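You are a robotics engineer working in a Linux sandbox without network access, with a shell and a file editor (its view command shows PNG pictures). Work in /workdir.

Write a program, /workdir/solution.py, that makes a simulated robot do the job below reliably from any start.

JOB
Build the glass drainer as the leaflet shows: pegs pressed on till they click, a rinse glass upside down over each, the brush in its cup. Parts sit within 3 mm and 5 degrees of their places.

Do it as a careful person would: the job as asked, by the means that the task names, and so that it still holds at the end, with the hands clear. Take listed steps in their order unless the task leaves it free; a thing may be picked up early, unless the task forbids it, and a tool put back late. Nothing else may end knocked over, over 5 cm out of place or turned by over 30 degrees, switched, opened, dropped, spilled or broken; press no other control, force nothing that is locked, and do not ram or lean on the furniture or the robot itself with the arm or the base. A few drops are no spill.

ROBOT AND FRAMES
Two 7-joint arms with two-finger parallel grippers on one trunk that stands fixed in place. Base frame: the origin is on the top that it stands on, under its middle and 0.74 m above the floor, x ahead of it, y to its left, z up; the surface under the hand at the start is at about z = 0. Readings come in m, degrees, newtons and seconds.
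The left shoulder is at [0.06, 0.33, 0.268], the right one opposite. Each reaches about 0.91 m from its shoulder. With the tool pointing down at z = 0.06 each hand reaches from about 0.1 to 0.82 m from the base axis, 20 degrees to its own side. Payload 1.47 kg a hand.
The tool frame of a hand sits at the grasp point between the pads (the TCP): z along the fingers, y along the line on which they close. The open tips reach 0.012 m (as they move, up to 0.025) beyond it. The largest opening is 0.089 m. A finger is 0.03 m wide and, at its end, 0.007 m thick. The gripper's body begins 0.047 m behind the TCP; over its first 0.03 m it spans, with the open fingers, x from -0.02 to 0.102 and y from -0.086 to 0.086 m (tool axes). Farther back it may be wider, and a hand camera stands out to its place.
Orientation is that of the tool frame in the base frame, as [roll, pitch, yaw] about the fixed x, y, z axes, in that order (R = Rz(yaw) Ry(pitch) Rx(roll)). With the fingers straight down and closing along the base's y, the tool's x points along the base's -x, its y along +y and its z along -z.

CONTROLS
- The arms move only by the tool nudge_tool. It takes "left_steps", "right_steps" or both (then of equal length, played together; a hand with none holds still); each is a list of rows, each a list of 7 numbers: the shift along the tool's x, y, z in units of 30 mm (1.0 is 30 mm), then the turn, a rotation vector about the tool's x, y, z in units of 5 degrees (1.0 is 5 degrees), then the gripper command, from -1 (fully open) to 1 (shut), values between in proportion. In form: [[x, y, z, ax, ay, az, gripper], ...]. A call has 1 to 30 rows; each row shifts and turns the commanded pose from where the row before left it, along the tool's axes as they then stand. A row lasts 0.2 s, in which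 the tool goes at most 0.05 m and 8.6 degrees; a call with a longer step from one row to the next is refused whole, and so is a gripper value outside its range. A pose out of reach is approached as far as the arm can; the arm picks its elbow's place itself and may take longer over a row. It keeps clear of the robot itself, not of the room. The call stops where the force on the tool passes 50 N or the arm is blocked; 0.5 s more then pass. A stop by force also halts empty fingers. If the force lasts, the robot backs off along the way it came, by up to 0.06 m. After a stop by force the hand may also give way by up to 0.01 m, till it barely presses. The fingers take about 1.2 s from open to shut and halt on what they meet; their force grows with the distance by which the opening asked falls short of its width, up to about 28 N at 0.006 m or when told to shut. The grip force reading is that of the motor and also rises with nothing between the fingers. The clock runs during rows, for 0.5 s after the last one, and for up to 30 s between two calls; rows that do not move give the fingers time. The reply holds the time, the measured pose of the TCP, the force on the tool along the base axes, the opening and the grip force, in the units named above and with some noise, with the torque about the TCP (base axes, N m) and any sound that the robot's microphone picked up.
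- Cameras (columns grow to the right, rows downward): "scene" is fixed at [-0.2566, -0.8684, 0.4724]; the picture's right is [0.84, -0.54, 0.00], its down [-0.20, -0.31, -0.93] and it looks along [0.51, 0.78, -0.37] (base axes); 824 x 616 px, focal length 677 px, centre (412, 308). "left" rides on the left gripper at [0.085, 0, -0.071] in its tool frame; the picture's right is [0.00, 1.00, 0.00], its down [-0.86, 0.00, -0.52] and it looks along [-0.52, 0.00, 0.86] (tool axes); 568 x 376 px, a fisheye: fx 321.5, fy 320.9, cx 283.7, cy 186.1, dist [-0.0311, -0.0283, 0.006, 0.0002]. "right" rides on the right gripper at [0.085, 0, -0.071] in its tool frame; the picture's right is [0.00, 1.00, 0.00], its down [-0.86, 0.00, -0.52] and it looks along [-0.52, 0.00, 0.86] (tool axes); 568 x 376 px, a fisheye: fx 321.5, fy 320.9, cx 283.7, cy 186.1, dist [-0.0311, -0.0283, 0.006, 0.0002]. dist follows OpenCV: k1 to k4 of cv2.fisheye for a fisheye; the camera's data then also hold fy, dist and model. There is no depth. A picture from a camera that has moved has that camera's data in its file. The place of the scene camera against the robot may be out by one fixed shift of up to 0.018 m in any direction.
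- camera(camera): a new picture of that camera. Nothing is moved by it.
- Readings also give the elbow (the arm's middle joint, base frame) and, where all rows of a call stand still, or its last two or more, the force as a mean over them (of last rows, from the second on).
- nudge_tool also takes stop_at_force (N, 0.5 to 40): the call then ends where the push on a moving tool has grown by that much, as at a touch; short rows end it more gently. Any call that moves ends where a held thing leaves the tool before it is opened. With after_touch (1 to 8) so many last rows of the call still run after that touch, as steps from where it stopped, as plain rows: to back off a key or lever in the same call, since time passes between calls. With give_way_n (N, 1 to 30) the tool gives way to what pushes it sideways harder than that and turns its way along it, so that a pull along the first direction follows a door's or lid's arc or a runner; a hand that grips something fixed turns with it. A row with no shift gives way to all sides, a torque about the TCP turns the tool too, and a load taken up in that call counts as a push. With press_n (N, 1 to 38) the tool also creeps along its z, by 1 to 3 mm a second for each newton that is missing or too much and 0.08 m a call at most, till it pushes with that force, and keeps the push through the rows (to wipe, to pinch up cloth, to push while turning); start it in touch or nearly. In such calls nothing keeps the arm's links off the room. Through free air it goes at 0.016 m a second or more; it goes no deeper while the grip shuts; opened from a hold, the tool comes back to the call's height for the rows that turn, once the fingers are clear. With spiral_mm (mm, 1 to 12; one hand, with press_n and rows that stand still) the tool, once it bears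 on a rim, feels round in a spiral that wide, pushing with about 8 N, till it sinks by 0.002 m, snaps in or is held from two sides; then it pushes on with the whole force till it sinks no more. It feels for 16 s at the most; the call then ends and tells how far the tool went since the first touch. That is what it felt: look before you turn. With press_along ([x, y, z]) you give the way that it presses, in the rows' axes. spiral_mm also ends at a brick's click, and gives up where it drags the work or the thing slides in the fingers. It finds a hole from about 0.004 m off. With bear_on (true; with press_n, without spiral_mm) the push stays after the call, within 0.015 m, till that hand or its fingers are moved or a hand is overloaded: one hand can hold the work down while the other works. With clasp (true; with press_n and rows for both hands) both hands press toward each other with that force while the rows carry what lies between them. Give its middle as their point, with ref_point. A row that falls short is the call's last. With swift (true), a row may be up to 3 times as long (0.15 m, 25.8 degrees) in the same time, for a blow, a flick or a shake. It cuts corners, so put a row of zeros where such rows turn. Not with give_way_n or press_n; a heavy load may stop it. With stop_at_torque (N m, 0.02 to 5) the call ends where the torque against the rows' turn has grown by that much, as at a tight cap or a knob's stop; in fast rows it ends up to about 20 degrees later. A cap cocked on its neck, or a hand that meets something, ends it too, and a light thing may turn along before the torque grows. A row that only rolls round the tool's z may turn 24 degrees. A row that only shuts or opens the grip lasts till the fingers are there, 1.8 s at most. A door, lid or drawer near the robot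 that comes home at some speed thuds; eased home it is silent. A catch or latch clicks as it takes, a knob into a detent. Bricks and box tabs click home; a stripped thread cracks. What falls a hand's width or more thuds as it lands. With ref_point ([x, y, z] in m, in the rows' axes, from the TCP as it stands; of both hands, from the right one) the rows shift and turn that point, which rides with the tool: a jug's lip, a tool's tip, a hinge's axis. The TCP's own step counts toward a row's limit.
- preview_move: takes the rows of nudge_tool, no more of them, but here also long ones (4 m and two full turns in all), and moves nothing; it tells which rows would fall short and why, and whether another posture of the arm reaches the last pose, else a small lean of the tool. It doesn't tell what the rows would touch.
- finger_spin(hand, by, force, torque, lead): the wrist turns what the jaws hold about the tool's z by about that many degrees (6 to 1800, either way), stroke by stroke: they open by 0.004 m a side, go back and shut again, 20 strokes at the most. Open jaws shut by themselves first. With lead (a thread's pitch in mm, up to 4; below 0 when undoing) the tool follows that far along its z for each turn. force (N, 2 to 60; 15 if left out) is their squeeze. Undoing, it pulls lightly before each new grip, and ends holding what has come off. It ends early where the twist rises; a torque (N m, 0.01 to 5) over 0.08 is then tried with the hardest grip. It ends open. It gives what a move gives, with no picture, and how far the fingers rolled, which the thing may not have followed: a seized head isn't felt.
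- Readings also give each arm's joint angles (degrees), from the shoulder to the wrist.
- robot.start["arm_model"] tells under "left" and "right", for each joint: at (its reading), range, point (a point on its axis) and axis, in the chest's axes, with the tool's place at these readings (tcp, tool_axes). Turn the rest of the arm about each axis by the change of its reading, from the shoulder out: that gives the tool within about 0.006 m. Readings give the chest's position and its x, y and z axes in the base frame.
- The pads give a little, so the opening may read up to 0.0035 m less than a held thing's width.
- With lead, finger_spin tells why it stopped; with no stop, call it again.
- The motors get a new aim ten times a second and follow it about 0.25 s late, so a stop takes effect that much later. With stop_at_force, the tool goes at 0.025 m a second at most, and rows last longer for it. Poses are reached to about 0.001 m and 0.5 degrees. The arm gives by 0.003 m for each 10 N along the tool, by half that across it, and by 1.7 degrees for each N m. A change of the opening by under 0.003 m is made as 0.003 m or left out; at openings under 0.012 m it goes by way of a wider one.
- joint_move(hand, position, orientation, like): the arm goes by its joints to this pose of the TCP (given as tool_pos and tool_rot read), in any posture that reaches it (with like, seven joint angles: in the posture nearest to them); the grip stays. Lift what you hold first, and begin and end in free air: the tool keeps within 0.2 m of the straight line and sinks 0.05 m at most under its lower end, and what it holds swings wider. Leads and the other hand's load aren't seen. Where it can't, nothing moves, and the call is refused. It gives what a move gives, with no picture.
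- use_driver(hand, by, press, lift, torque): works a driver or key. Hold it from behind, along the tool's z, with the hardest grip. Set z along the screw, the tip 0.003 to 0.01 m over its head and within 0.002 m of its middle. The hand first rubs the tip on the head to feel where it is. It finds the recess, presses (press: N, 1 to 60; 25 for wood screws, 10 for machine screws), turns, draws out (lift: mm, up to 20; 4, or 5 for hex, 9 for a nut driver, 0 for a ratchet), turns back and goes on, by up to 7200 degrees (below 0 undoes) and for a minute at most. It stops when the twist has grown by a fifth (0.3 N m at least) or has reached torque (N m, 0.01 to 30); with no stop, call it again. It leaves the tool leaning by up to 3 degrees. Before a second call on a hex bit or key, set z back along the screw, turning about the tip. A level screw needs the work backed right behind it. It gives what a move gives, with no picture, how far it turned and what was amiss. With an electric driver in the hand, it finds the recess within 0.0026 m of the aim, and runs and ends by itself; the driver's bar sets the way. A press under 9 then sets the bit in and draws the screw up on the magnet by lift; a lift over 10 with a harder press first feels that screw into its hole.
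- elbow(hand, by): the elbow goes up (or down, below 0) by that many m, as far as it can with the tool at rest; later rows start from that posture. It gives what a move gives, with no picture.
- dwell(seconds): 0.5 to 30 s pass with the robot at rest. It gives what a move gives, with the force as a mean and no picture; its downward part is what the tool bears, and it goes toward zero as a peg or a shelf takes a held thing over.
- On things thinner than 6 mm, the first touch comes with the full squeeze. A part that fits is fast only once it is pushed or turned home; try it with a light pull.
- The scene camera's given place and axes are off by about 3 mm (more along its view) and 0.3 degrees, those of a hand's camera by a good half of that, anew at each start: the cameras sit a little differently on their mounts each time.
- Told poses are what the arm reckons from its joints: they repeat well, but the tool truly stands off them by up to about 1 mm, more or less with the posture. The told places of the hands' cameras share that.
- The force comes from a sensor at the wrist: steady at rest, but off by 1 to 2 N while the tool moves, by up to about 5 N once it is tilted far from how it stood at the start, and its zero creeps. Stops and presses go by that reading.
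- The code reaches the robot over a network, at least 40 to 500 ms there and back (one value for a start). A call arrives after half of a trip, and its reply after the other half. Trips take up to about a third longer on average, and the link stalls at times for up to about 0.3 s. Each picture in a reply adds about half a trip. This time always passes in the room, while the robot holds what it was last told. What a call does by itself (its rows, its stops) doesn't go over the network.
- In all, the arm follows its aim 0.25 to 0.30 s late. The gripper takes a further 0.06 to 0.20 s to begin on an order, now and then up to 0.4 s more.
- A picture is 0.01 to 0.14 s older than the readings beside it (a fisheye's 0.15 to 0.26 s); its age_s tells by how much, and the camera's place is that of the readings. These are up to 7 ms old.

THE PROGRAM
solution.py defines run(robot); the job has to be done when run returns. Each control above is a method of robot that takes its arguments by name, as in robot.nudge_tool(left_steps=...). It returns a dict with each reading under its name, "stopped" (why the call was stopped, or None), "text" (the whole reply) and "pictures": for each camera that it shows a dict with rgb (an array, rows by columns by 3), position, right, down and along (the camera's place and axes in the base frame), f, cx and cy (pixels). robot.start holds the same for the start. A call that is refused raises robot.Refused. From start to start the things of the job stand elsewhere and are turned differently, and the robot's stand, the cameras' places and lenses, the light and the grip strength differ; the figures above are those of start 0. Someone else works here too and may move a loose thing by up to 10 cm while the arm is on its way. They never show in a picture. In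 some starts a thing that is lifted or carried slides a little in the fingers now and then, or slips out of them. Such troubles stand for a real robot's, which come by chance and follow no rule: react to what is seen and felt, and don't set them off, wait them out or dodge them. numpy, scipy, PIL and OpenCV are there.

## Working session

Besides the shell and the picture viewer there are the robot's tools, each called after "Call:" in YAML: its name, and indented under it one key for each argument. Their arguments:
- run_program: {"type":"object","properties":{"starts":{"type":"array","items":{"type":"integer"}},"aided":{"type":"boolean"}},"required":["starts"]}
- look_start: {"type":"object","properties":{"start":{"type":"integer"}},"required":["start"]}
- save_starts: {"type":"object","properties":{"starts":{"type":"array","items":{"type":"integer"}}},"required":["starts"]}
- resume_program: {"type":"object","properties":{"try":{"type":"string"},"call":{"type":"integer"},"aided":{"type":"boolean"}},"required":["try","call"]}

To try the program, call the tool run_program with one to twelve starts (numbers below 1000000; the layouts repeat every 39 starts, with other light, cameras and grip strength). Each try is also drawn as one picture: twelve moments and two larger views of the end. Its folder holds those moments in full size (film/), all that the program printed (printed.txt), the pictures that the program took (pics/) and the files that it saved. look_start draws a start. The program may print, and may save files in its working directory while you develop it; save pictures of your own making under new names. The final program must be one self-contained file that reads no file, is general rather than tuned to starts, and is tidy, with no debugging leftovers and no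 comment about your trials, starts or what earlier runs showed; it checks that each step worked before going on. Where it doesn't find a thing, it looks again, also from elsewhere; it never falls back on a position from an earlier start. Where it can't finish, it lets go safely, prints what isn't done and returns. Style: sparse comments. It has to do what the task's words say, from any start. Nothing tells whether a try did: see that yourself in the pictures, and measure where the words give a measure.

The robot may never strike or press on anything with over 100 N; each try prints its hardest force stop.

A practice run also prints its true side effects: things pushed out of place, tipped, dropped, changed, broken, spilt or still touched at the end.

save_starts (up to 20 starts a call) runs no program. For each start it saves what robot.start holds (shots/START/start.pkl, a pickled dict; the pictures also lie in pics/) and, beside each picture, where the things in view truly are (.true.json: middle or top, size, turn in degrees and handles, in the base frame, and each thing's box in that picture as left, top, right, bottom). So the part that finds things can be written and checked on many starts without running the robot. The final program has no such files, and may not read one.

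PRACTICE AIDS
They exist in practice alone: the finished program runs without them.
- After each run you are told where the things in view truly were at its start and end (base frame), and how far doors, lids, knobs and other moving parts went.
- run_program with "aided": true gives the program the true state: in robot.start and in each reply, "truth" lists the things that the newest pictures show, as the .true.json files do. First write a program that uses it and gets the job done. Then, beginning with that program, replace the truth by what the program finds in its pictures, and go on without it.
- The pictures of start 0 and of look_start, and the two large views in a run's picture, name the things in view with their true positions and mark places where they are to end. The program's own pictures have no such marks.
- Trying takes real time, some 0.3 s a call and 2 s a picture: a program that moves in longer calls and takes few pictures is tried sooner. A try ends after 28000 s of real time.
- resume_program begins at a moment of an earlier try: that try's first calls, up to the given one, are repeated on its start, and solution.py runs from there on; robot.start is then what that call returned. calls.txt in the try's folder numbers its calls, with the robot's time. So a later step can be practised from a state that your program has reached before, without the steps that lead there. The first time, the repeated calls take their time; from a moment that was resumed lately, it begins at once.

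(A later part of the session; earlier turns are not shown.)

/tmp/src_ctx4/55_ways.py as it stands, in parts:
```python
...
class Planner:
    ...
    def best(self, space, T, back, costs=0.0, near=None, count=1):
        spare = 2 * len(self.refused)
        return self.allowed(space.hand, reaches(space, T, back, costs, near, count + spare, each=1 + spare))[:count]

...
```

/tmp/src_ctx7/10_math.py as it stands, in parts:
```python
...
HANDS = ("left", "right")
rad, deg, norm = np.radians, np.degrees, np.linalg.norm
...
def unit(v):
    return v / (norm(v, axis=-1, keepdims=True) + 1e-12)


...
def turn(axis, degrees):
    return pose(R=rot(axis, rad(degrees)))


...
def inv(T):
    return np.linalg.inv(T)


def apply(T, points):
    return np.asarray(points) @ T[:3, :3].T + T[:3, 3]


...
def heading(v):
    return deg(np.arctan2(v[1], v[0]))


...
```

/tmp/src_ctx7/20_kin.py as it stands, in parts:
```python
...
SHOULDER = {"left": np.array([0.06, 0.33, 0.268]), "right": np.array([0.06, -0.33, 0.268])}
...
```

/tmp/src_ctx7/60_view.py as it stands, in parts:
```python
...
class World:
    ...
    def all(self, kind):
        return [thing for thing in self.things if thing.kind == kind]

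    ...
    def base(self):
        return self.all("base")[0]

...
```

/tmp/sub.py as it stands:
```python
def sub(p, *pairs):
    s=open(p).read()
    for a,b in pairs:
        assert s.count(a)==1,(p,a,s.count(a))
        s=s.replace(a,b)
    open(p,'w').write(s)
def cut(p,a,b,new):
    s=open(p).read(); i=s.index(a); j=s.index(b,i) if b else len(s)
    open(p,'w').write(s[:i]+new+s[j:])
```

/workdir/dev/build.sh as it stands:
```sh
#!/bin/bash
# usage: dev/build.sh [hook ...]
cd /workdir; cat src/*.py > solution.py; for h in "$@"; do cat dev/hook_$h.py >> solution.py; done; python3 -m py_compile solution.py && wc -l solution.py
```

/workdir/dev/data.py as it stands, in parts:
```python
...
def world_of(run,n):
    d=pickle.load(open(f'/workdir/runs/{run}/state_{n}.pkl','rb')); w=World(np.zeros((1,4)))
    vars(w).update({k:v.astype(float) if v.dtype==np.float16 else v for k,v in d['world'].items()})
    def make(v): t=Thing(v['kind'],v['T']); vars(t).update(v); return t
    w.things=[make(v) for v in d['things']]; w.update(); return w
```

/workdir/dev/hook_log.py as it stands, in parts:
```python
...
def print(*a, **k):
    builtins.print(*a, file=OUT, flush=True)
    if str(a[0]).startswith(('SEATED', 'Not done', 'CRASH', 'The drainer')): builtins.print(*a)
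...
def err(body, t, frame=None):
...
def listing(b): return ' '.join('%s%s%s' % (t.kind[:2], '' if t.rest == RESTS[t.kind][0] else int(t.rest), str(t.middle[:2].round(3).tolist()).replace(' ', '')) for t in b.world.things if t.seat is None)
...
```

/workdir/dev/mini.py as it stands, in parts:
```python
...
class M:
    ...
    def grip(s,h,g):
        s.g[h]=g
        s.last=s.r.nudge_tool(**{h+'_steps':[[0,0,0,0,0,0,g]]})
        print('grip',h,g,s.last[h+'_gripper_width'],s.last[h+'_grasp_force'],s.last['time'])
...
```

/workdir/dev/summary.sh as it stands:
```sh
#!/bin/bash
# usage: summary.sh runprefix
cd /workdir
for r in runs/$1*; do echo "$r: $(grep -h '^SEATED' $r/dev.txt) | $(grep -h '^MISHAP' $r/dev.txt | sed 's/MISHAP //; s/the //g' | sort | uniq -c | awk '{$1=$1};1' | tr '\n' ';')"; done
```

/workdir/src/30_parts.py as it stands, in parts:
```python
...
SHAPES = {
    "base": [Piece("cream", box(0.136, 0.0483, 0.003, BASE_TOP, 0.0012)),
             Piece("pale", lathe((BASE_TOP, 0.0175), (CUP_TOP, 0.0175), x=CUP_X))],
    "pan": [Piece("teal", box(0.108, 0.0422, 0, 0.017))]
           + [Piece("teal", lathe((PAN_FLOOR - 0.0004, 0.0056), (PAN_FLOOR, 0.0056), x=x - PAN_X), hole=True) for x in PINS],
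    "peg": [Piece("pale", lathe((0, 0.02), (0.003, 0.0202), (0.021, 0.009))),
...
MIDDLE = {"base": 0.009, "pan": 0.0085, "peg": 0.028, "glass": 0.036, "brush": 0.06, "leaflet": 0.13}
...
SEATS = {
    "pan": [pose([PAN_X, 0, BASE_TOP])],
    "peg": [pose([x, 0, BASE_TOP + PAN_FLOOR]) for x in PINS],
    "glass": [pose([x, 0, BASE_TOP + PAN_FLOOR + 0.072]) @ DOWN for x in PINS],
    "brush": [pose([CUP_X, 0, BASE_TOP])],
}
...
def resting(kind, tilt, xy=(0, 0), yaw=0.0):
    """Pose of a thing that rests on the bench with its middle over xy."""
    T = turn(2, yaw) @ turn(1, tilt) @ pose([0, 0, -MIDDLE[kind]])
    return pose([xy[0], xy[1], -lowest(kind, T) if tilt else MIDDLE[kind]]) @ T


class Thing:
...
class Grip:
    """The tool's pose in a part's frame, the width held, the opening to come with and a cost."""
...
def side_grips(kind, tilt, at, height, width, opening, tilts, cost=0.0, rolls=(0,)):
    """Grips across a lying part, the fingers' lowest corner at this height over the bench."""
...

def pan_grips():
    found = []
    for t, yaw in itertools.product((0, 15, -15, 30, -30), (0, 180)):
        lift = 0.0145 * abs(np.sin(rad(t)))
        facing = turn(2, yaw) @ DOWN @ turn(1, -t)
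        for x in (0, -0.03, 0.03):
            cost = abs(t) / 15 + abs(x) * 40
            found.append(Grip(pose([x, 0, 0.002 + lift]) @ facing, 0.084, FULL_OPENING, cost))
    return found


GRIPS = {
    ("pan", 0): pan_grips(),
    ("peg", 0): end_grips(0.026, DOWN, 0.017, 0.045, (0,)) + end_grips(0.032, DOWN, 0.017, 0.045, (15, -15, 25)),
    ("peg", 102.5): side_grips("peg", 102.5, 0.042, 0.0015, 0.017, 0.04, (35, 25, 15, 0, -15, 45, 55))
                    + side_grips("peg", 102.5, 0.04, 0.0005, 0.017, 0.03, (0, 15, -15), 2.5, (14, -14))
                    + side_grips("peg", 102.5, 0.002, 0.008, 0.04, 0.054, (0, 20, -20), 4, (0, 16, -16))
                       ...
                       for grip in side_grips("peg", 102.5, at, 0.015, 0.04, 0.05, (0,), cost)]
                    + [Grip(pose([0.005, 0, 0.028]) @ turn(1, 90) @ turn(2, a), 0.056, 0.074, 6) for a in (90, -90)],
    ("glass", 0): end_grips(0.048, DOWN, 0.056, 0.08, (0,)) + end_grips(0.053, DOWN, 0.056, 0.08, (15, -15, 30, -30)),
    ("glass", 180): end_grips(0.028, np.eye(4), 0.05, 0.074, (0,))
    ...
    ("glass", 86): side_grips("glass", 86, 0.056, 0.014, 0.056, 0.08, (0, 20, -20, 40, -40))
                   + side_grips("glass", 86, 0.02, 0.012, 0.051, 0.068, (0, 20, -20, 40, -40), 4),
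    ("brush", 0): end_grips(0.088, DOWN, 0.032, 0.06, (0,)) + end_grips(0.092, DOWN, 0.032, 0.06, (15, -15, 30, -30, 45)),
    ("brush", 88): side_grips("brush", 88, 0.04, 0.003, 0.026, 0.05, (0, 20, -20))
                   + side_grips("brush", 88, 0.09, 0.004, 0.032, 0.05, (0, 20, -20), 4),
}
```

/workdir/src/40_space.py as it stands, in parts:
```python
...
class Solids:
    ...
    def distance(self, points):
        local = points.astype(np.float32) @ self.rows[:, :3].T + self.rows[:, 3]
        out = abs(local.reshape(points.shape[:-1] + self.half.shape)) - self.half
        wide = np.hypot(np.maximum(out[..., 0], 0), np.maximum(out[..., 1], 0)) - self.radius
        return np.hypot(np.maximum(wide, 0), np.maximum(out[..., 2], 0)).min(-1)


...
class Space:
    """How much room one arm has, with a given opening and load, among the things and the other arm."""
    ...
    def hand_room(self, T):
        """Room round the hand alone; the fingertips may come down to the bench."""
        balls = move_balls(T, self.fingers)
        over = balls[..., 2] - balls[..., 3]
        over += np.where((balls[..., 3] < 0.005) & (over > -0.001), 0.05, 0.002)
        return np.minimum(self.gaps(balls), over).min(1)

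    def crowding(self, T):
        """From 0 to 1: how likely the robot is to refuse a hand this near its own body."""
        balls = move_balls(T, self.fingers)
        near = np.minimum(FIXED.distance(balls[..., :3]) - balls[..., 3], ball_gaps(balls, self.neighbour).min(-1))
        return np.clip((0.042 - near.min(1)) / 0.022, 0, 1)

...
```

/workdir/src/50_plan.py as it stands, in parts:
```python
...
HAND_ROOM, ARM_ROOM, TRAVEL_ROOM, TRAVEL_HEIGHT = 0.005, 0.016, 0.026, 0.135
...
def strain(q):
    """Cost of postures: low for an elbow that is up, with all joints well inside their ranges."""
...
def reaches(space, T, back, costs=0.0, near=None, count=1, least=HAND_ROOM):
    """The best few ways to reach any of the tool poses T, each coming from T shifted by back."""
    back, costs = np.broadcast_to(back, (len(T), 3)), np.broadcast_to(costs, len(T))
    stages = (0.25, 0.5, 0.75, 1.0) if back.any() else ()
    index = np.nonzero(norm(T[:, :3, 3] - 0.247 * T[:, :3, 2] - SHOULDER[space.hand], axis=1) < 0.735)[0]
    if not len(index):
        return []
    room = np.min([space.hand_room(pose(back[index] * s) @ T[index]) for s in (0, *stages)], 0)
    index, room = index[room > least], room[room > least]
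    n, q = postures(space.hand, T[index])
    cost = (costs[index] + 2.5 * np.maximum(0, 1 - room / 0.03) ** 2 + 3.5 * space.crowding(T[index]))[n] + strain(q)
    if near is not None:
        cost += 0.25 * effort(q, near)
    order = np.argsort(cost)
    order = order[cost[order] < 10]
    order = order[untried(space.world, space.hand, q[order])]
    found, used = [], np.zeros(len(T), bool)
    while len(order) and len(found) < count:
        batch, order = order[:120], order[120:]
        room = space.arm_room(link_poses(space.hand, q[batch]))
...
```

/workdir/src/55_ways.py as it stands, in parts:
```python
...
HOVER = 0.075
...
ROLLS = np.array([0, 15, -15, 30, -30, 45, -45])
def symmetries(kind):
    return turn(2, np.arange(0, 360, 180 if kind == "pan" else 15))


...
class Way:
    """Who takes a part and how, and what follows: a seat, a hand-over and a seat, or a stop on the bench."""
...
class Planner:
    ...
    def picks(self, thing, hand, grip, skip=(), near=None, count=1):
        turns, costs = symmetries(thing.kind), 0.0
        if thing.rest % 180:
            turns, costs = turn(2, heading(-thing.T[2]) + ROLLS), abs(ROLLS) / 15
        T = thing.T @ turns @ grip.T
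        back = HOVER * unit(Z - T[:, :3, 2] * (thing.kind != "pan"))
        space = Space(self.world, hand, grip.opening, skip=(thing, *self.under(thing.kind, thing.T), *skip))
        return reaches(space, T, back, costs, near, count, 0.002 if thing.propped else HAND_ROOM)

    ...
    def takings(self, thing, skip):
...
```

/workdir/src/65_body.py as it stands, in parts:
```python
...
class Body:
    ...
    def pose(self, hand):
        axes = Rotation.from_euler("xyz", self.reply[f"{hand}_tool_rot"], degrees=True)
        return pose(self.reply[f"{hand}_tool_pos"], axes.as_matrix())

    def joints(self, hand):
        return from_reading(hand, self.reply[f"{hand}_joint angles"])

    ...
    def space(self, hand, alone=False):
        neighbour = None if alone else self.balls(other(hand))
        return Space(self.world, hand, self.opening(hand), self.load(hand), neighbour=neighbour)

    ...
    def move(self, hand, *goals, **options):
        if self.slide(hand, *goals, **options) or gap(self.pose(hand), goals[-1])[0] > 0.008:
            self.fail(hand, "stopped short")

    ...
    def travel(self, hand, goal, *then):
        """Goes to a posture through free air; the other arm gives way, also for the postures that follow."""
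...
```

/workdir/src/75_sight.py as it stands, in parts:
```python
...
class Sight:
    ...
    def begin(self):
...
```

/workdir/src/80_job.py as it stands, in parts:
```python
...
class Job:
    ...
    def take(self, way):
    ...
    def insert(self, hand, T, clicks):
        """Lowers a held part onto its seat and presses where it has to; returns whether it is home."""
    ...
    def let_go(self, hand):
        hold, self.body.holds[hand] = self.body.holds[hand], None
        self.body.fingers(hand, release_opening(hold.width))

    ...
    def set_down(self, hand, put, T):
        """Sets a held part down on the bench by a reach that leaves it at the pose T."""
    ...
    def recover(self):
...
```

```bash
cd /workdir && dev/summary.sh 024; grep -n "MISHAP\|==\|searched\|way" runs/024_start27/dev.txt | cut -c1-260 | sed -n 1,80p
```

```text
runs/024_start23: SEATED 8 calls 467 pictures 71 wall 2041 cpu 189 | 1 right arm does not find glass where it was;1 right arm finds no free way;
runs/024_start24: SEATED 8 calls 513 pictures 77 wall 2368 cpu 359 | 1 peg slipped from left hand;
runs/024_start25: SEATED 8 calls 487 pictures 75 wall 2154 cpu 292 | 
runs/024_start26: SEATED 8 calls 507 pictures 80 wall 2656 cpu 422 | 1 left arm does not find peg where it was;1 right arm finds no free way;
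runs/024_start27: SEATED 3 calls 464 pictures 89 wall 2130 cpu 310 | 12 no peg was found that can be brought to base;1 peg slipped from left hand;
runs/024_start28: SEATED 8 calls 471 pictures 73 wall 2196 cpu 263 | 1 right arm finds no free way;
runs/024_start30: SEATED 8 calls 524 pictures 79 wall 2209 cpu 277 | 1 pan slipped from left hand;
runs/024_start31: SEATED 8 calls 484 pictures 79 wall 2146 cpu 321 | 2 peg slipped from left hand;
runs/024_start32: SEATED 8 calls 555 pictures 84 wall 2445 cpu 331 | 1 left arm does not find peg where it was;2 left arm finds no free way;2 peg slipped from left hand;2 right arm finds no free way;
runs/024_start33: SEATED 8 calls 575 pictures 89 wall 2443 cpu 305 | 2 glass slipped from right hand;1 left arm did not get where it was sent;1 left arm finds no free way;
runs/024_start34: SEATED 8 calls 503 pictures 78 wall 2344 cpu 288 | 1 unseated glass True;
runs/024_start5: SEATED 8 calls 490 pictures 76 wall 2225 cpu 349 | 1 pan slipped from left hand;4 right arm finds no free way;
2:== #45 t94 advance ('pan', 0)
3:  way left pan [0.059 0.543 0.009] tilt 15  cost 4.4
7:#64 REFUSED it found no way there; nothing moved {'hand': 'left', 'position': [0.453, 0.464, 0.26], 'orientation': [-179.408, 49.914, -166.829], 'like': [-29.49, -23.053, -8.895, 146.914, -119.208, -19.213, -78.446]} [[-40.1, -25.9, -8.7, 148.5, -94.2, 0.9, 
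14:== #94 t178 advance ('peg', 2)
15:  way left peg [0.347 0.6   0.014] tilt 35 stop [ 0.46 -0.14] cost 2.3
22:== #124 t262 advance ('peg', 2)
23:  way right peg [ 0.462 -0.141  0.028] tilt 0  cost 0.9
34:== #160 t334 advance ('peg', 1)
35:  way left peg [0.151 0.262 0.014] tilt 35 stop [ 0.46 -0.14] cost 4.3
40:MISHAP the peg slipped from the left hand
41:== #181 t391 advance ('peg', 1)
42:#191 searched study [('peg', [0.194, 0.24, 0.014], np.False_, 'err[0.6, -0.5, 0.3] tilt 102/103')]
43:  way left peg [0.261 0.511 0.014] tilt 15 stop [ 0.46 -0.14] cost 5.9
50:== #232 t500 advance ('peg', 1)
51:  way right peg [ 0.458 -0.143  0.028] tilt 0  cost 0.9
62:== #269 t571 advance ('peg', 0)
63:MISHAP no peg was found that can be brought to the base
65:== #278 t591 advance ('peg', 0)
66:#291 searched study [('peg', [0.193, 0.24, 0.013], np.False_, 'err[0.4, -0.1, -0.6] tilt 102/103')]
67:MISHAP no peg was found that can be brought to the base
68:== #295 t642 advance ('peg', 0)
69:#307 searched study [('peg', [0.193, 0.24, 0.014], np.False_, 'err[0.3, -0.1, -0.3] tilt 102/103')]
70:MISHAP no peg was found that can be brought to the base
71:== #311 t682 advance ('peg', 0)
72:#331 searched study [('peg', [0.193, 0.24, 0.014], np.False_, 'err[0.4, -0.2, 0.3] tilt 102/103')]
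73:MISHAP no peg was found that can be brought to the base
74:== #335 t736 advance ('peg', 0)
75:#348 searched study [('peg', [0.193, 0.24, 0.013], np.False_, 'err[0.4, -0.1, -0.8] tilt 102/103')]
76:MISHAP no peg was found that can be brought to the base
77:== #353 t777 advance ('peg', 0)
78:#366 searched study [('peg', [0.193, 0.24, 0.014], np.False_, 'err[0.4, -0.2, -0.4] tilt 102/103')]
79:MISHAP no peg was found that can be brought to the base
80:== #370 t819 advance ('peg', 0)
81:#382 searched study [('peg', [0.193, 0.24, 0.013], np.False_, 'err[0.4, -0.1, -0.6] tilt 103/103')]
82:MISHAP no peg was found that can be brought to the base
83:== #386 t857 advance ('peg', 0)
84:#397 searched study [('peg', [0.193, 0.24, 0.013], np.False_, 'err[0.3, -0.2, -0.6] tilt 103/103')]
85:MISHAP no peg was found that can be brought to the base
86:== #401 t895 advance ('peg', 0)
87:#414 searched study [('peg', [0.194, 0.24, 0.014], np.False_, 'err[0.6, -0.2, -0.3] tilt 103/103')]
88:MISHAP no peg was found that can be brought to the base
89:== #419 t936 advance ('peg', 0)
90:#431 searched study [('peg', [0.193, 0.24, 0.013], np.False_, 'err[0.4, -0.3, -0.7] tilt 102/103')]
91:MISHAP no peg was found that can be brought to the base
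92:== #435 t974 advance ('peg', 0)
93:#446 searched study [('peg', [0.193, 0.24, 0.014], np.False_, 'err[0.4, -0.3, -0.3] tilt 102/103')]
94:MISHAP no peg was found that can be brought to the base
95:== #450 t1012 advance ('peg', 0)
96:#462 searched study [('peg', [0.193, 0.24, 0.013], np.False_, 'err[0.5, -0.1, -0.5] tilt 102/103')]
97:MISHAP no peg was found that can be brought to the base
```

View /workdir/runs/024_start27/film.png

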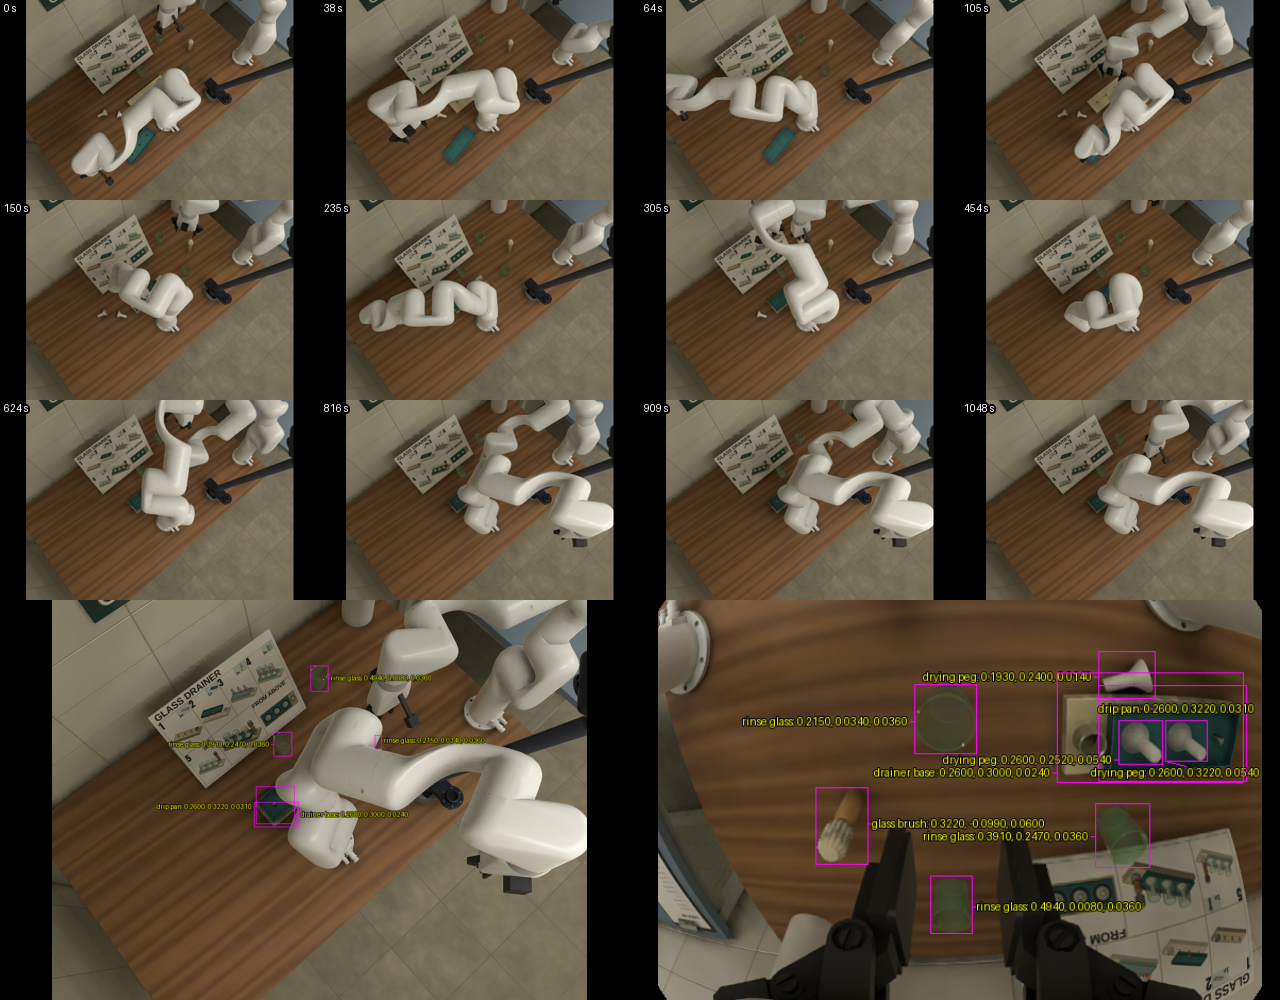

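```bash
cd /workdir/dev && cat > t1.py <<'EOF'
from data import *
import time
w=world_of('024_start27',269)
t=[t for t in w.things if t.kind=='peg' and t.seat is None][0]
L=inv(w.base.T)@t.T
print('in base frame: foot',L[:3,3].round(4),'axis',L[:3,2].round(2))
pl=Planner(w)
for g in GRIPS['peg',102.5]:
    T=t.T@turn(2,heading(-t.T[2])+ROLLS)@g.T
    back=HOVER*unit(Z-T[:,:3,2]); out=[]
    for h in HANDS:
        sp=Space(w,h,g.opening,skip=(t,))
        r=np.min([sp.hand_room(pose(back*s)@T) for s in (0,.1,.25,.5)],0)
        out.append(round(r.max()*1000,1))
    if max(out)>0: print(g.width,g.opening,round(g.cost,1),out,[len(reaches(Space(w,h,g.opening,skip=(t,)),T,back,0.,None,1,.001)) for h in HANDS])
EOF
python3 t1.py; grep -n "" ../runs/024_start34/dev.txt | grep -B14 -A22 "unseated" | cut -c1-240
```

```text
in base frame: foot [ 0.0345 -0.076   0.0204] axis [ 0.92  0.32 -0.22]
0.04 0.054 4.3 [np.float64(2.7), np.float64(2.7)] [1, 1]
0.04 0.054 4.3 [np.float64(2.2), np.float64(2.2)] [1, 1]
0.04 0.05 5.5 [np.float64(1.4), np.float64(-3.8)] [0, 0]
117:  lowered 1.1
118:  inserted True 1.1
119:  #444 inspect match 0.90 err[1.0, 0.6, -15.0] -0.1deg g2 [0.2, 0.1] true [1.4, 0.0] g1 [-0.3, 0.4] true [-0.7, 0.7] g0 [0.2, 0.8] true [0.7, 0.7]
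120:== #444 t1038 advance ('brush', 0)
121:  way right brush [0.16  0.087 0.06 ] tilt 0  cost 0.0
122:  #449 confirm brush ev 0.94 moved 4.3 0.0deg err[0.2, -0.5, 0.0] tilt 0/0
123:  #452 confirm brush ev 0.92 moved 0.6 0.0deg err[0.7, -0.2, 0.0] tilt 0/0
124:  #454 t1059 clasp brush 0.0315 [0.163 0.092 0.113]
125:  #460 hold brush moved [0.4, -0.1, -0.3] 0.5deg err[-0.1, 0.0, -0.3] tilt 1/0 was err[0.2, 0.3, -0.7] tilt 0/0
126:  #460 base moved [-1.1, 0.3, 0.0] 0.1deg match 0.93 err[-0.1, 0.9, -15.0] -0.2deg
127:#464 t1077 nudge r lower<insert {'stop_at_force': 3} p[0.3175, 0.0906, 0.1345] F[-0.2, -0.4, 0.6] w0.0315 stopped in row 7 (right hand): touch
128:  lowered 0.3
129:  inserted True 0.3
130:  #473 inspect match 0.80 err[-0.0, 0.2, -15.0] 0.0deg g2 [2.3, -0.6] true [1.4, -0.0] g1 [1.8, 0.0] true [-0.7, 0.7] g0 [2.7, 0.9] true [0.7, 0.7]
131:MISHAP unseated glass True
132:== #473 t1092 advance ('glass', 0)
133:  way right glass [0.46  0.232 0.061] tilt 0  cost 0.0
134:  #478 confirm glass ev 0.79 moved 1.6 1.1deg err[-1.7, -0.6, 0.7] tilt 179/180
135:  #481 confirm glass ev 0.80 moved 0.4 0.4deg err[-1.7, -0.4, 0.4] tilt 179/180
136:  #483 t1113 clasp glass 0.05 [0.459 0.233 0.094]
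137:  #485 eased right [ 0. -0. 45.] 0.000 -> 0.039
138:  #489 hold glass moved [-0.3, -0.1, 0.6] 0.1deg err[-0.9, -1.3, -0.0] tilt 180/179 was err[-0.6, -1.2, 0.6] tilt 180/179
139:  #489 base moved [1.3, -0.7, 0.0] 0.2deg match 0.8 err[1.2, -0.5, -15.0] 0.2deg
140:#493 t1133 nudge r lower<insert {'stop_at_force': 3} p[0.4601, 0.2354, 0.0937] F[-0.5, -0.6, 0.4] w0.05 stopped in row 7 (right hand): touch
141:  lowered 1.0
142:  inserted True 1.0
143:  #501 inspect match 0.85 err[0.6, -1.0, -15.0] -0.2deg g2 [0.3, 0.2] true [1.4, 0.0] g1 [-0.6, 0.7] true [-0.7, 0.7] g0 [-0.8, -0.9] true [-0.7, -0.7]
144:The drainer is built.
145:SEATED 8 calls 503 pictures 78 wall 2344 cpu 288
```

```bash
cd /workdir && python3 - <<'EOF'
import sys; sys.path.insert(0,'/tmp')
from sub import *
cut('src/30_parts.py','def pan_grips():','def pan_grips():','''def long_grips(length, depth, offsets, opening, cost):
    """Grips from end to end of a lying part, the fingertips this deep below its axis."""
    return [Grip(pose([depth, y, length / 2]) @ turn(1, 90) @ turn(2, yaw), length, opening, cost)
            for y in offsets for yaw in (90, -90)]


''')
sub('src/30_parts.py',
('''                    + [Grip(pose([0.005, 0, 0.028]) @ turn(1, 90) @ turn(2, a), 0.056, 0.074, 6) for a in (90, -90)],
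''','''                    + long_grips(0.056, 0.005, (0, 0.011, -0.011), 0.068, 6),
'''),
('''0.051, 0.068, (0, 20, -20, 40, -40), 4),
''','''0.051, 0.068, (0, 20, -20, 40, -40), 4)
                   + side_grips("glass", 86, 0.05, 0.021, 0.055, 0.067, (0,), 5)
                   + long_grips(0.072, 0.012, (0.013, -0.013), 0.086, 6),
'''),
('''0.032, 0.05, (0, 20, -20), 4),
''','''0.032, 0.05, (0, 20, -20), 4)
                   + side_grips("brush", 88, 0.045, 0.009, 0.026, 0.035, (0,), 5)
                   + side_grips("brush", 88, 0.095, 0.011, 0.032, 0.041, (0,), 5),
'''))
sub('src/50_plan.py',
('''    cost = (costs[index] + 2.5 * np.maximum(0, 1 - room / 0.03) ** 2 + 3.5 * space.crowding(T[index]))[n] + strain(q)
''','''    tight = 2.5 * np.maximum(0, 1 - room / 0.03) ** 2 + 2 * (room < HAND_ROOM) + 3.5 * space.crowding(T[index])
    cost = (costs[index] + tight)[n] + strain(q)
'''))
sub('src/55_ways.py',('count, 0.002 if thing.propped else HAND_ROOM)','count, least=0.0015)'))
EOF
cd dev && cat > wall.py <<'EOF'
from data import *
w=world_of('023_start24',149)
B=w.base.T
rng=np.random.default_rng(1)
def seated(kinds):
    th=[w.base]
    for k,i in kinds:
        t=Thing(k,B@SEATS[k][i]); t.seat=i; th.append(t)
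    return th
def surface(kind):
    out=[]
    for p in SHAPES[kind]:
        a,b=p.edges; out.append(np.concatenate([a+(b-a)*s for s in np.linspace(0,1,5)]))
    return np.concatenate(out)
P3=[('pan',0),('peg',2),('peg',1),('peg',0)]
for kind,rest,done in (('peg',102.5,P3[:2]),('peg',102.5,P3[:3]),('peg',0,P3[:3]),('glass',86,P3+[('glass',2)]),('glass',86,P3+[('glass',2),('glass',1)]),('glass',0,P3+[('glass',2),('glass',1)]),('brush',88,P3+[('glass',i) for i in range(3)])):
    w.things=seated(done); S=Solids(w.things); pts=surface(kind); res=[]; best=[]
    for _ in range(70):
        x,yaw,g=rng.uniform(-.13,.13),rng.uniform(0,360),rng.uniform(0.0002,.004)
        for y in np.arange(-.13,0,.0005):
            T=B@resting(kind,rest,(x,y),yaw)
            if S.distance(apply(T,pts)).min()<g: break
        t=Thing(kind,T); rooms=[]
        for gr in GRIPS[kind,rest]:
            T=t.T@(turn(2,heading(-t.T[2])+ROLLS) if rest%180 else symmetries(kind))@gr.T
            back=HOVER*unit(Z-T[:,:3,2])
            sp=Space(w,'right',gr.opening); sp.neighbour=sp.neighbour+100; sp.solids=S; w.beyond=lambda p:np.ones(p.shape[:-1])
            rooms.append(np.min([sp.hand_room(pose(back*s)@T) for s in (0,.1,.25,.5)],0).max())
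        res.append(max(rooms)); best.append((round(GRIPS[kind,rest][int(np.argmax(rooms))].width,3)))
    res=np.array(res)
    print(kind,rest,len(done),[(th_,float(round((res>th_).mean(),2))) for th_ in (.005,.003,.0015,0)], {k:best.count(k) for k in set(best)},flush=True)
EOF
time python3 wall.py; python3 inpan.py
```

```text
peg 102.5 2 [(0.005, 1.0), (0.003, 1.0), (0.0015, 1.0), (0, 1.0)] {0.056: 12, 0.017: 27, 0.04: 31}
peg 102.5 3 [(0.005, 0.99), (0.003, 0.99), (0.0015, 1.0), (0, 1.0)] {0.056: 15, 0.017: 17, 0.04: 38}
peg 0 3 [(0.005, 1.0), (0.003, 1.0), (0.0015, 1.0), (0, 1.0)] {0.017: 70}
glass 86 5 [(0.005, 1.0), (0.003, 1.0), (0.0015, 1.0), (0, 1.0)] {0.056: 35, 0.072: 13, 0.051: 22}
glass 86 6 [(0.005, 1.0), (0.003, 1.0), (0.0015, 1.0), (0, 1.0)] {0.051: 17, 0.072: 23, 0.056: 30}
glass 0 6 [(0.005, 1.0), (0.003, 1.0), (0.0015, 1.0), (0, 1.0)] {0.056: 70}
brush 88 7 [(0.005, 0.89), (0.003, 0.93), (0.0015, 0.97), (0, 0.97)] {0.026: 41, 0.032: 29}
[] [(0.005, np.float64(0.96)), (0.003, np.float64(1.0)), (0.002, np.float64(1.0)), (0.0015, np.float64(1.0)), (0.001, np.float64(1.0))] {0.04: 111, 0.017: 3, 0.056: 6}
[2] [(0.005, np.float64(0.92)), (0.003, np.float64(0.96)), (0.002, np.float64(0.98)), (0.0015, np.float64(0.99)), (0.001, np.float64(0.99))] {0.04: 113, 0.017: 3, 0.056: 4}
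[2, 1] [(0.005, np.float64(0.57)), (0.003, np.float64(0.68)), (0.002, np.float64(0.77)), (0.0015, np.float64(0.82)), (0.001, np.float64(0.87))] {0.04: 89, 0.017: 8, 0.056: 23}
real	1m9.067s
user	1m20.836s
sys	0m0.180s
```

```bash
cd /workdir && cat > dev/hook_grip.py <<'EOF'

# ---- dev only: try the rarely used grips
def forced(job, thing, wanted):
    pl = job.planner
    ways = [Way(thing, h, g, r, r.cost) for g in GRIPS[thing.kind, thing.rest] if wanted(g) for h in HANDS for r in pl.picks(thing, h, g)]
    if not ways: return print('NO WAY', thing.kind)
    way = min(ways, key=lambda w: w.cost)
    print('== FORCED', thing.kind, way.grip.width, way.grip.cost, (way.grip.T[:3, 3] * 1000).round())
    try:
        job.take(way)
        hold = job.body.holds[way.hand]
        stops = pl.stops(thing, way.hand, hold.G, hold.width, thing.rest, near=job.body.joints(way.hand), count=2)
        job.set_down(way.hand, *stops[0])
        print('   down', err(job.body, thing))
    except Mishap:
        job.recover()
def topple(job, kind):
    thing = min(job.world.all(kind), key=lambda t: job.planner.takings(t, ())[0].cost)
    way = job.planner.takings(thing, ())[0]; job.take(way); body = job.body; hand = way.hand; hold = body.holds[hand]
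    spots, room = job.world.spots(()); k = np.argmax(np.minimum(room, .2) - abs(norm(spots - SHOULDER[hand][:2], axis=1) - .42))
    T = pose([*spots[k], .075]) @ turn(2, np.arange(0, 360, 30)) @ turn(1, 50) @ pose(-MIDDLE[kind] * Z)
    T = (T[:, None] @ turn(2, np.arange(0, 360, 45))).reshape(-1, 4, 4) @ hold.G
    r = reaches(Space(job.world, hand, .08), T, .06 * Z)[0]
    body.travel(hand, r.q_hover, r.q); body.move(hand, r.T); body.exits[hand] = r.hover; job.let_go(hand); body.loss = r.T[:3, 3]; job.recover()
    print('toppled', listing(body))
def MAIN(job):
    job.sight.begin(); w = job.world
    tests = [lambda g: g.width == .04 and g.cost == 5.5 and g.T[2, 3] < 0, lambda g: g.width == .04 and g.cost == 5.5 and g.T[2, 3] > .005, lambda g: g.width == .056 and abs(g.T[1, 3]) > .005]
    for wanted in tests:
        pegs = [t for t in w.all('peg') if t.rest]
        forced(job, min(pegs, key=lambda t: abs(norm(t.middle - SHOULDER['left']) - .5)), wanted)
    for kind, tests in (('glass', [lambda g: g.cost == 5, lambda g: g.cost == 6]), ('brush', [lambda g: g.cost == 5 and g.width < .03, lambda g: g.cost == 5 and g.width > .03])):
        topple(job, kind)
        for wanted in tests:
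            for t in [t for t in w.all(kind) if t.rest % 180][:1]: forced(job, t, wanted)
EOF
dev/build.sh log grip; for r in runs/024_*; do grep -H -B2 -A2 "finds no free\|did not get" $r/dev.txt | cut -c1-150 | sed 's/runs.024_//; s/.dev.txt//'; done | head -120
```

```text
2265 solution.py
start23-== #431 t974 advance ('brush', 0)
start23-  way right brush [0.161 0.154 0.06 ] tilt 0  cost 0.0
start23:MISHAP the right arm finds no free way
start23-== #435 t984 advance ('brush', 0)
start23-  way right brush [0.161 0.154 0.06 ] tilt 0  cost 0.0
start26-== #326 t794 advance ('glass', 2)
start26-  way right glass [0.195 0.232 0.036] tilt 0 second cost 0.0
start26:MISHAP the right arm finds no free way
start26-== #330 t819 advance ('glass', 2)
start26-  way right glass [0.195 0.232 0.036] tilt 0 second cost 0.0
start28-== #292 t656 advance ('glass', 2)
start28-  way right glass [0.155 0.171 0.036] tilt 0 second cost 0.0
start28:MISHAP the right arm finds no free way
start28-== #294 t676 advance ('glass', 2)
start28-  way right glass [0.155 0.171 0.036] tilt 0 second cost 0.0
start32-  #66 eased right [ 0. -0. 60.] 0.013 -> 0.033
start32:MISHAP the right arm finds no free way
start32:MISHAP the right arm finds no free way
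start32:MISHAP the left arm finds no free way
start32:MISHAP the left arm finds no free way
start32-surveyed 18 gl[0.319,0.383] le[0.622,0.064] ba[0.396,0.24] pe[0.598,0.256] pe[0.67,0.469] pe[0.525,0.413] pa[0.395,0.577] gl[
start32-== #89 t176 advance ('pan', 0)
start33-  #441 t949 clasp glass 0.0561 [0.062 0.161 0.04 ]
start33-  #443 eased right [ 0. 16.  1.] 0.015 -> 0.036
start33:MISHAP the left arm finds no free way
start33-  #455 hold glass moved [-0.8, 0.1, 1.7] 1.2deg err[-0.5, -0.0, -0.8] tilt 85/86 was err[-0.3, -0.0, 1.1] tilt 86/86
start33-#459 t983 nudge r lower<set_down {'stop_at_force': 3} p[0.3215, -0.1413, 0.0398] F[-0.8, 0.7, 0.1] w0.0561 stopped in row 8 (
--
start33-#484 REFUSED it found no way there; nothing moved {'hand': 'left', 'position': [0.057, 0.246, 0.302], 'orientation': [-138.26
start33-#485 t1039 nudge l swing_to<travel  p[0.0177, 0.2385, 0.2975] F[0.3, 0.3, -0.8] w0.0735 left hand out of reach, approached as
start33:MISHAP the left arm did not get where it was sent
start33-  #491 hold glass moved [-1.1, 0.1, 2.1] 0.3deg err[-1.4, 0.3, -1.6] tilt 86/86 was err[-0.3, -0.2, 0.5] tilt 86/86
start33-#495 t1055 nudge r lower<set_down {'stop_at_force': 3} p[0.2181, -0.0506, 0.0357] F[-1.0, 0.5, 0.6] w0.0565 stopped in row 9 
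start5-== #239 t447 advance ('peg', 0)
start5-  way right peg [0.309 0.224 0.014] tilt 15 stop [ 0.41 -0.29] cost 4.1
start5:MISHAP the right arm finds no free way
start5-== #243 t487 advance ('peg', 0)
start5-  way left peg [0.309 0.224 0.014] tilt 15 stop [ 0.2  -0.14] cost 5.3
--
start5-== #303 t585 advance ('glass', 2)
start5-  way right glass [0.127 0.127 0.036] tilt 0 second cost 0.0
start5:MISHAP the right arm finds no free way
start5-== #307 t610 advance ('glass', 2)
start5-  way right glass [0.127 0.127 0.036] tilt 0 second cost 0.0
start5:MISHAP the right arm finds no free way
start5-== #309 t633 advance ('glass', 2)
start5-  way right glass [0.222 0.055 0.036] tilt 0 second cost 0.0
start5:MISHAP the right arm finds no free way
start5-== #310 t656 advance ('glass', 2)
start5-  way right glass [0.222 0.055 0.036] tilt 0 second cost 0.0
```

Call:
run_program:
  starts: [25,31]
  aided: true

```text
start 25: the program ran to its end; ended at 398 s after 270 calls; force stops 0; side effects: dr brush is still touched; picture: runs/025_start25/film.png
truly, at the start (base frame, m): drip pan middle [0.503, 0.587, 0.009], turned 132.0 degrees; rinse glass middle [0.402, 0.474, 0.036], turned 153.0 degrees; rinse glass middle [0.263, 0.038, 0.036], turned 94.0 degrees; rinse glass middle [0.137, 0.001, 0.036], turned 49.0 degrees; glass brush middle [0.197, -0.086, 0.06], turned 0.0 degrees; drying peg middle [0.709, 0.333, 0.014], turned 55.0 degrees; drying peg middle [0.396, 0.091, 0.014], turned -104.0 degrees; drying peg middle [0.681, 0.459, 0.014], turned 122.0 degrees; glass drainer leaflet middle [0.568, 0.035, 0.133], turned -136.0 degrees; drainer base middle [0.396, 0.241, 0.024], turned -135.0 degrees
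truly, at the end (base frame, m): drip pan middle [0.503, 0.587, 0.009], turned 132.0 degrees; rinse glass middle [0.402, 0.474, 0.036], turned 153.0 degrees; rinse glass middle [-0.216, -0.065, 0.026], turned 155.0 degrees; rinse glass middle [0.137, 0.001, 0.036], turned 49.0 degrees; glass brush middle [0.197, -0.086, 0.135], turned 0.0 degrees; drying peg middle [0.709, 0.333, 0.014], turned 55.0 degrees; drying peg middle [0.36, -0.24, 0.014], turned -76.0 degrees; drying peg middle [0.218, -0.219, 0.014], turned 90.0 degrees; kitchen roll middle [0.241, -0.424, 0.115], turned -135.0 degrees; glass drainer leaflet middle [0.568, 0.035, 0.133], turned -136.0 degrees; drainer base middle [0.396, 0.241, 0.024], turned -135.0 degrees
CRASH Traceback (most recent call last):
  File "solution.py", line 2226, in run
    try: MAIN(job)
         ~~~~^^^^^
  File "solution.py", line 2263, in MAIN
    topple(job, kind)
    ~~~~~~^^^^^^^^^^^
  File "solution.py", line 2254, in topple
    body.travel(hand, r.q_hover, r.q); body.move(hand, r.T); body.exits[hand] = r.hover; job.let_go(hand); body.loss = r.T[:3, 3]; job.recover()
    ~~~~~~~~~~~^^^^^^^^^^^^^^^^^^^^^^
  File "solution.py", line 1277, in travel
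    self.fail(hand, "finds no free way")
    ~~~~~~~~~^^^^^^^^^^^^^^^^^^^^^^^^^^^
  File "solution.py", line 1189, in fail
    raise Mishap(f"the {hand} arm {what}")
<run_path>.Mishap: the left arm finds no free way

SEATED 0 calls 270 pictures 47 wall 616 cpu 60

start 31: the program ran to its end; ended at 220 s after 140 calls; force stops 0; side effects: dr glass0 is still touched; picture: runs/025_start31/film.png
truly, at the start (base frame, m): drip pan middle [0.525, 0.428, 0.009], turned 61.0 degrees; rinse glass middle [0.201, 0.121, 0.036], turned 87.0 degrees; rinse glass middle [0.284, 0.003, 0.036], turned 145.0 degrees; rinse glass middle [0.252, 0.206, 0.036], turned 116.0 degrees; glass brush middle [0.161, -0.022, 0.06], turned -60.0 degrees; drying peg middle [0.51, 0.126, 0.014], turned 92.0 degrees; drying peg middle [0.601, 0.315, 0.014], turned 117.0 degrees; drying peg middle [0.311, 0.352, 0.014], turned 27.0 degrees; glass drainer leaflet middle [0.563, -0.078, 0.133], turned -128.0 degrees; drainer base middle [0.396, 0.17, 0.024], turned -135.0 degrees
truly, at the end (base frame, m): drip pan middle [0.525, 0.428, 0.009], turned 61.0 degrees; rinse glass middle [0.2, 0.121, 0.111], turned 87.0 degrees; rinse glass middle [0.284, 0.003, 0.036], turned 145.0 degrees; rinse glass middle [0.252, 0.206, 0.036], turned 116.0 degrees; glass brush middle [0.161, -0.022, 0.06], turned -60.0 degrees; drying peg middle [0.243, -0.143, 0.014], turned -119.0 degrees; drying peg middle [0.311, 0.352, 0.014], turned 27.0 degrees; drainer base middle [0.396, 0.17, 0.024], turned -135.0 degrees; glass drainer leaflet middle [0.563, -0.078, 0.133], turned -128.0 degrees
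CRASH Traceback (most recent call last):
  File "solution.py", line 2226, in run
    try: MAIN(job)
         ~~~~^^^^^
  File "solution.py", line 2263, in MAIN
    topple(job, kind)
    ~~~~~~^^^^^^^^^^^
  File "solution.py", line 2254, in topple
    body.travel(hand, r.q_hover, r.q); body.move(hand, r.T); body.exits[hand] = r.hover; job.let_go(hand); body.loss = r.T[:3, 3]; job.recover()
    ~~~~~~~~~~~^^^^^^^^^^^^^^^^^^^^^^
  File "solution.py", line 1277, in travel
    self.fail(hand, "finds no free way")
    ~~~~~~~~~^^^^^^^^^^^^^^^^^^^^^^^^^^^
  File "solution.py", line 1189, in fail
    raise Mishap(f"the {hand} arm {what}")
<run_path>.Mishap: the right arm finds no free way

SEATED 0 calls 140 pictures 27 wall 320 cpu 39
```

```bash
cd /workdir && cut -c1-200 runs/025_start25/dev.txt | head -70; echo; cut -c1-200 runs/025_start31/dev.txt | head -40
```

```text
MISHAP the left arm finds no free way
surveyed 15 pa[0.502,0.587] ba[0.395,0.24] gl[0.402,0.473] pe[0.395,0.092] pe[0.707,0.333] le[0.568,0.033] pe[0.68,0.458] gl[0.263,0.038] gl[0.137,-0.0] br[0.197,-0.086] missing [] ['err[1.3, -0.0, -1
== FORCED peg 0.04 5.5 [-17.  -0. -11.]
  #69 confirm peg ev 0.99 moved 1.0 0.1deg err[0.4, 0.3, 0.3] tilt 102/102
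  #72 confirm peg ev 0.99 moved 0.4 0.0deg err[0.4, -0.1, 0.3] tilt 102/102
  #74 t119 clasp peg 0.0388 [0.404 0.124 0.039]
  #82 hold peg moved [0.3, 0.0, 0.2] 0.1deg err[-0.1, 0.2, 1.0] tilt 103/103 was err[-0.0, -0.1, 1.2] tilt 102/103
#86 t135 nudge r lower<set_down {'stop_at_force': 3} p[0.3513, -0.2069, 0.0389] F[0.2, 0.4, 0.5] w0.0384 stopped in row 7 (right hand): touch
  lowered -0.2
   down err[0.1, 0.9, 0.3] tilt 102/102
== FORCED peg 0.04 5.5 [-20.  -0.   6.]
  #96 confirm peg ev 0.99 moved 1.6 0.6deg err[0.3, -0.1, 0.3] tilt 102/102
  #99 confirm peg ev 0.99 moved 0.2 0.0deg err[0.2, -0.3, 0.3] tilt 102/102
  #101 t155 clasp peg 0.0384 [0.69  0.445 0.038]
  #114 hold peg moved [-0.1, -0.0, 0.0] 0.1deg err[-0.4, -0.8, -0.3] tilt 103/102 was err[-0.5, -0.9, -0.3] tilt 103/102
#118 t179 nudge l lower<set_down {'stop_at_force': 3} p[0.2152, -0.2363, 0.0383] F[0.1, 0.7, 1.3] w0.0384 stopped in row 7 (left hand): touch
  lowered -0.6
   down err[-0.4, -0.8, 0.3] tilt 102/102
== FORCED peg 0.056 6 [-17. -11.  28.]
  #129 confirm peg ev 0.99 moved 0.4 0.1deg err[-0.6, -0.4, 0.3] tilt 102/102
  #132 confirm peg ev 0.99 moved 0.3 0.1deg err[-0.8, -0.4, 0.3] tilt 102/102
  #134 t200 clasp peg 0.056 [ 0.231 -0.22   0.031]
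  #138 hold peg moved [-0.5, -0.1, 0.5] 0.2deg err[-0.0, 0.4, 0.3] tilt 102/102 was err[-0.4, 0.8, 0.8] tilt 102/102
#142 t211 nudge l lower<set_down {'stop_at_force': 3} p[0.231, -0.2224, 0.0305] F[-1.0, -0.5, -0.6] w0.056 stopped in row 6 (left hand): touch
  lowered -0.5
   down err[-0.1, -0.7, 0.3] tilt 102/103
  #154 confirm glass ev 0.98 moved 1.1 0.0deg err[-0.4, -1.3, 0.0] tilt 0/0
  #157 confirm glass ev 0.98 moved 0.6 0.0deg err[-0.9, -1.1, 0.0] tilt 0/0
  #159 t237 clasp glass 0.0564 [0.262 0.037 0.07 ]
  #188 inspect match 0.91 err[0.7, -0.0, -15.0] 0.1deg
#224 POSTURE OFF 0.001 [[-80.0, -0.0, 7.0, 101.0, 9.0, 93.0, 29.0], [-61.0, -0.0, -12.0, 101.0, 9.0, 93.0, 29.0]]
#225 POSTURE OFF 0.004 [[-78.0, 3.0, 6.0, 83.0, 18.0, 76.0, 13.0], [-60.0, 3.0, -13.0, 83.0, 18.0, 77.0, 13.0]]
MISHAP the left arm finds no free way
#256 searched 13 pa[0.502,0.587] ba[0.395,0.241] gl[0.402,0.473] pe[0.707,0.333] le[0.568,0.033] gl[0.138,-0.001] pe[0.359,-0.24] pe[0.218,-0.22] br[0.197,-0.086] missing ['glass']
toppled pa[0.502,0.587] ba[0.395,0.241] gl[0.402,0.473] pe[0.707,0.333] le[0.568,0.033] gl[0.138,-0.001] pe[0.359,-0.24] pe[0.218,-0.22] br[0.197,-0.086]
  #263 confirm brush ev 0.89 moved 0.5 0.0deg err[-0.8, -0.7, 0.0] tilt 0/0
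  #266 confirm brush ev 0.92 moved 1.1 0.0deg err[0.1, -0.0, 0.0] tilt 0/0
  #268 t395 clasp brush 0.0312 [ 0.197 -0.086  0.113]
MISHAP the left arm finds no free way
CRASH Traceback (most recent call last):
  File "solution.py", line 2226, in run
    try: MAIN(job)
         ~~~~^^^^^
  File "solution.py", line 2263, in MAIN
    topple(job, kind)
    ~~~~~~^^^^^^^^^^^
  File "solution.py", line 2254, in topple
    body.travel(hand, r.q_hover, r.q); body.move(hand, r.T); body.exits[hand] = r.hover; job.let_go(hand); body.loss = r.T[:3, 3]; job.recover()
    ~~~~~~~~~~~^^^^^^^^^^^^^^^^^^^^^^
  File "solution.py", line 1277, in travel
    self.fail(hand, "finds no free way")
    ~~~~~~~~~^^^^^^^^^^^^^^^^^^^^^^^^^^^
  File "solution.py", line 1189, in fail
    raise Mishap(f"the {hand} arm {what}")
<run_path>.Mishap: the left arm finds no free way

SEATED 0 calls 270 pictures 47 wall 616 cpu 60

surveyed 14 pa[0.524,0.427] ba[0.394,0.169] pe[0.508,0.126] pe[0.599,0.314] le[0.564,-0.079] pe[0.311,0.352] gl[0.283,0.003] br[0.16,-0.022] gl[0.201,0.121] gl[0.251,0.206] missing [] ['err[1.7, -0.5,
== FORCED peg 0.04 5.5 [-17.   0. -11.]
  #55 confirm peg ev 0.99 moved 1.5 0.2deg err[-0.6, -1.4, 0.3] tilt 102/102
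  #58 confirm peg ev 0.98 moved 0.1 0.1deg err[-0.4, -1.5, 0.3] tilt 102/102
  #60 t100 clasp peg 0.0383 [0.51  0.091 0.039]
#61 t102 nudge r take<forced  p[0.51, 0.0898, 0.1129] F[-0.7, -0.6, 0.1] w0.0057 stopped in row 4 (right hand): the held thing left the tool
MISHAP the peg slipped from the right hand
== FORCED peg 0.04 5.5 [-20.  -0.   6.]
  #73 confirm peg ev 0.99 moved 1.3 0.3deg err[-0.6, 0.8, 0.3] tilt 102/103
  #76 confirm peg ev 0.98 moved 0.2 0.0deg err[-0.4, 0.9, 0.3] tilt 102/103
  #78 t128 clasp peg 0.04 [0.504 0.06  0.038]
  #85 hold peg moved [-0.4, -0.1, 0.4] 0.2deg err[-0.1, -0.6, 0.6] tilt 103/103 was err[0.2, -0.4, 1.0] tilt 103/103
#89 t144 nudge r lower<set_down {'stop_at_force': 3} p[0.2525, -0.1279, 0.0398] F[-0.1, -0.4, 0.4] w0.04 stopped in row 7 (right hand): touch
  lowered 0.6
   down err[-1.1, -0.7, 0.3] tilt 102/103
== FORCED peg 0.056 6 [-17. -11.  28.]
  #104 confirm peg ev 0.99 moved 0.6 0.2deg err[-0.7, -1.3, 0.3] tilt 102/103
  #107 confirm peg ev 0.98 moved 0.4 0.2deg err[-0.8, -1.0, 0.3] tilt 102/103
  #109 t173 clasp peg 0.0559 [ 0.231 -0.135  0.03 ]
  #113 hold peg moved [-0.6, 0.1, 1.6] 0.4deg err[-1.2, 0.5, -1.3] tilt 103/103 was err[-0.9, -0.0, 0.3] tilt 103/103
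#117 t184 nudge l lower<set_down {'stop_at_force': 3} p[0.2289, -0.1382, 0.0301] F[-0.1, 0.3, 0.7] w0.0559 stopped in row 8 (left hand): touch
  lowered -1.9
   down err[-0.1, -0.6, 0.3] tilt 102/103
  #133 confirm glass ev 0.98 moved 1.1 0.0deg err[-0.7, -0.9, 0.0] tilt 0/0
  #136 confirm glass ev 0.98 moved 0.3 0.0deg err[-0.4, -0.9, 0.0] tilt 0/0
  #138 t215 clasp glass 0.0559 [0.2  0.12 0.07]
MISHAP the right arm finds no free way
CRASH Traceback (most recent call last):
  File "solution.py", line 2226, in run
    try: MAIN(job)
         ~~~~^^^^^
  File "solution.py", line 2263, in MAIN
    topple(job, kind)
    ~~~~~~^^^^^^^^^^^
  File "solution.py", line 2254, in topple
    body.travel(hand, r.q_hover, r.q); body.move(hand, r.T); body.exits[hand] = r.hover; job.let_go(hand); body.loss = r.T[:3, 3]; job.recover()
    ~~~~~~~~~~~^^^^^^^^^^^^^^^^^^^^^^
  File "solution.py", line 1277, in travel
    self.fail(hand, "finds no free way")
    ~~~~~~~~~^^^^^^^^^^^^^^^^^^^^^^^^^^^
```

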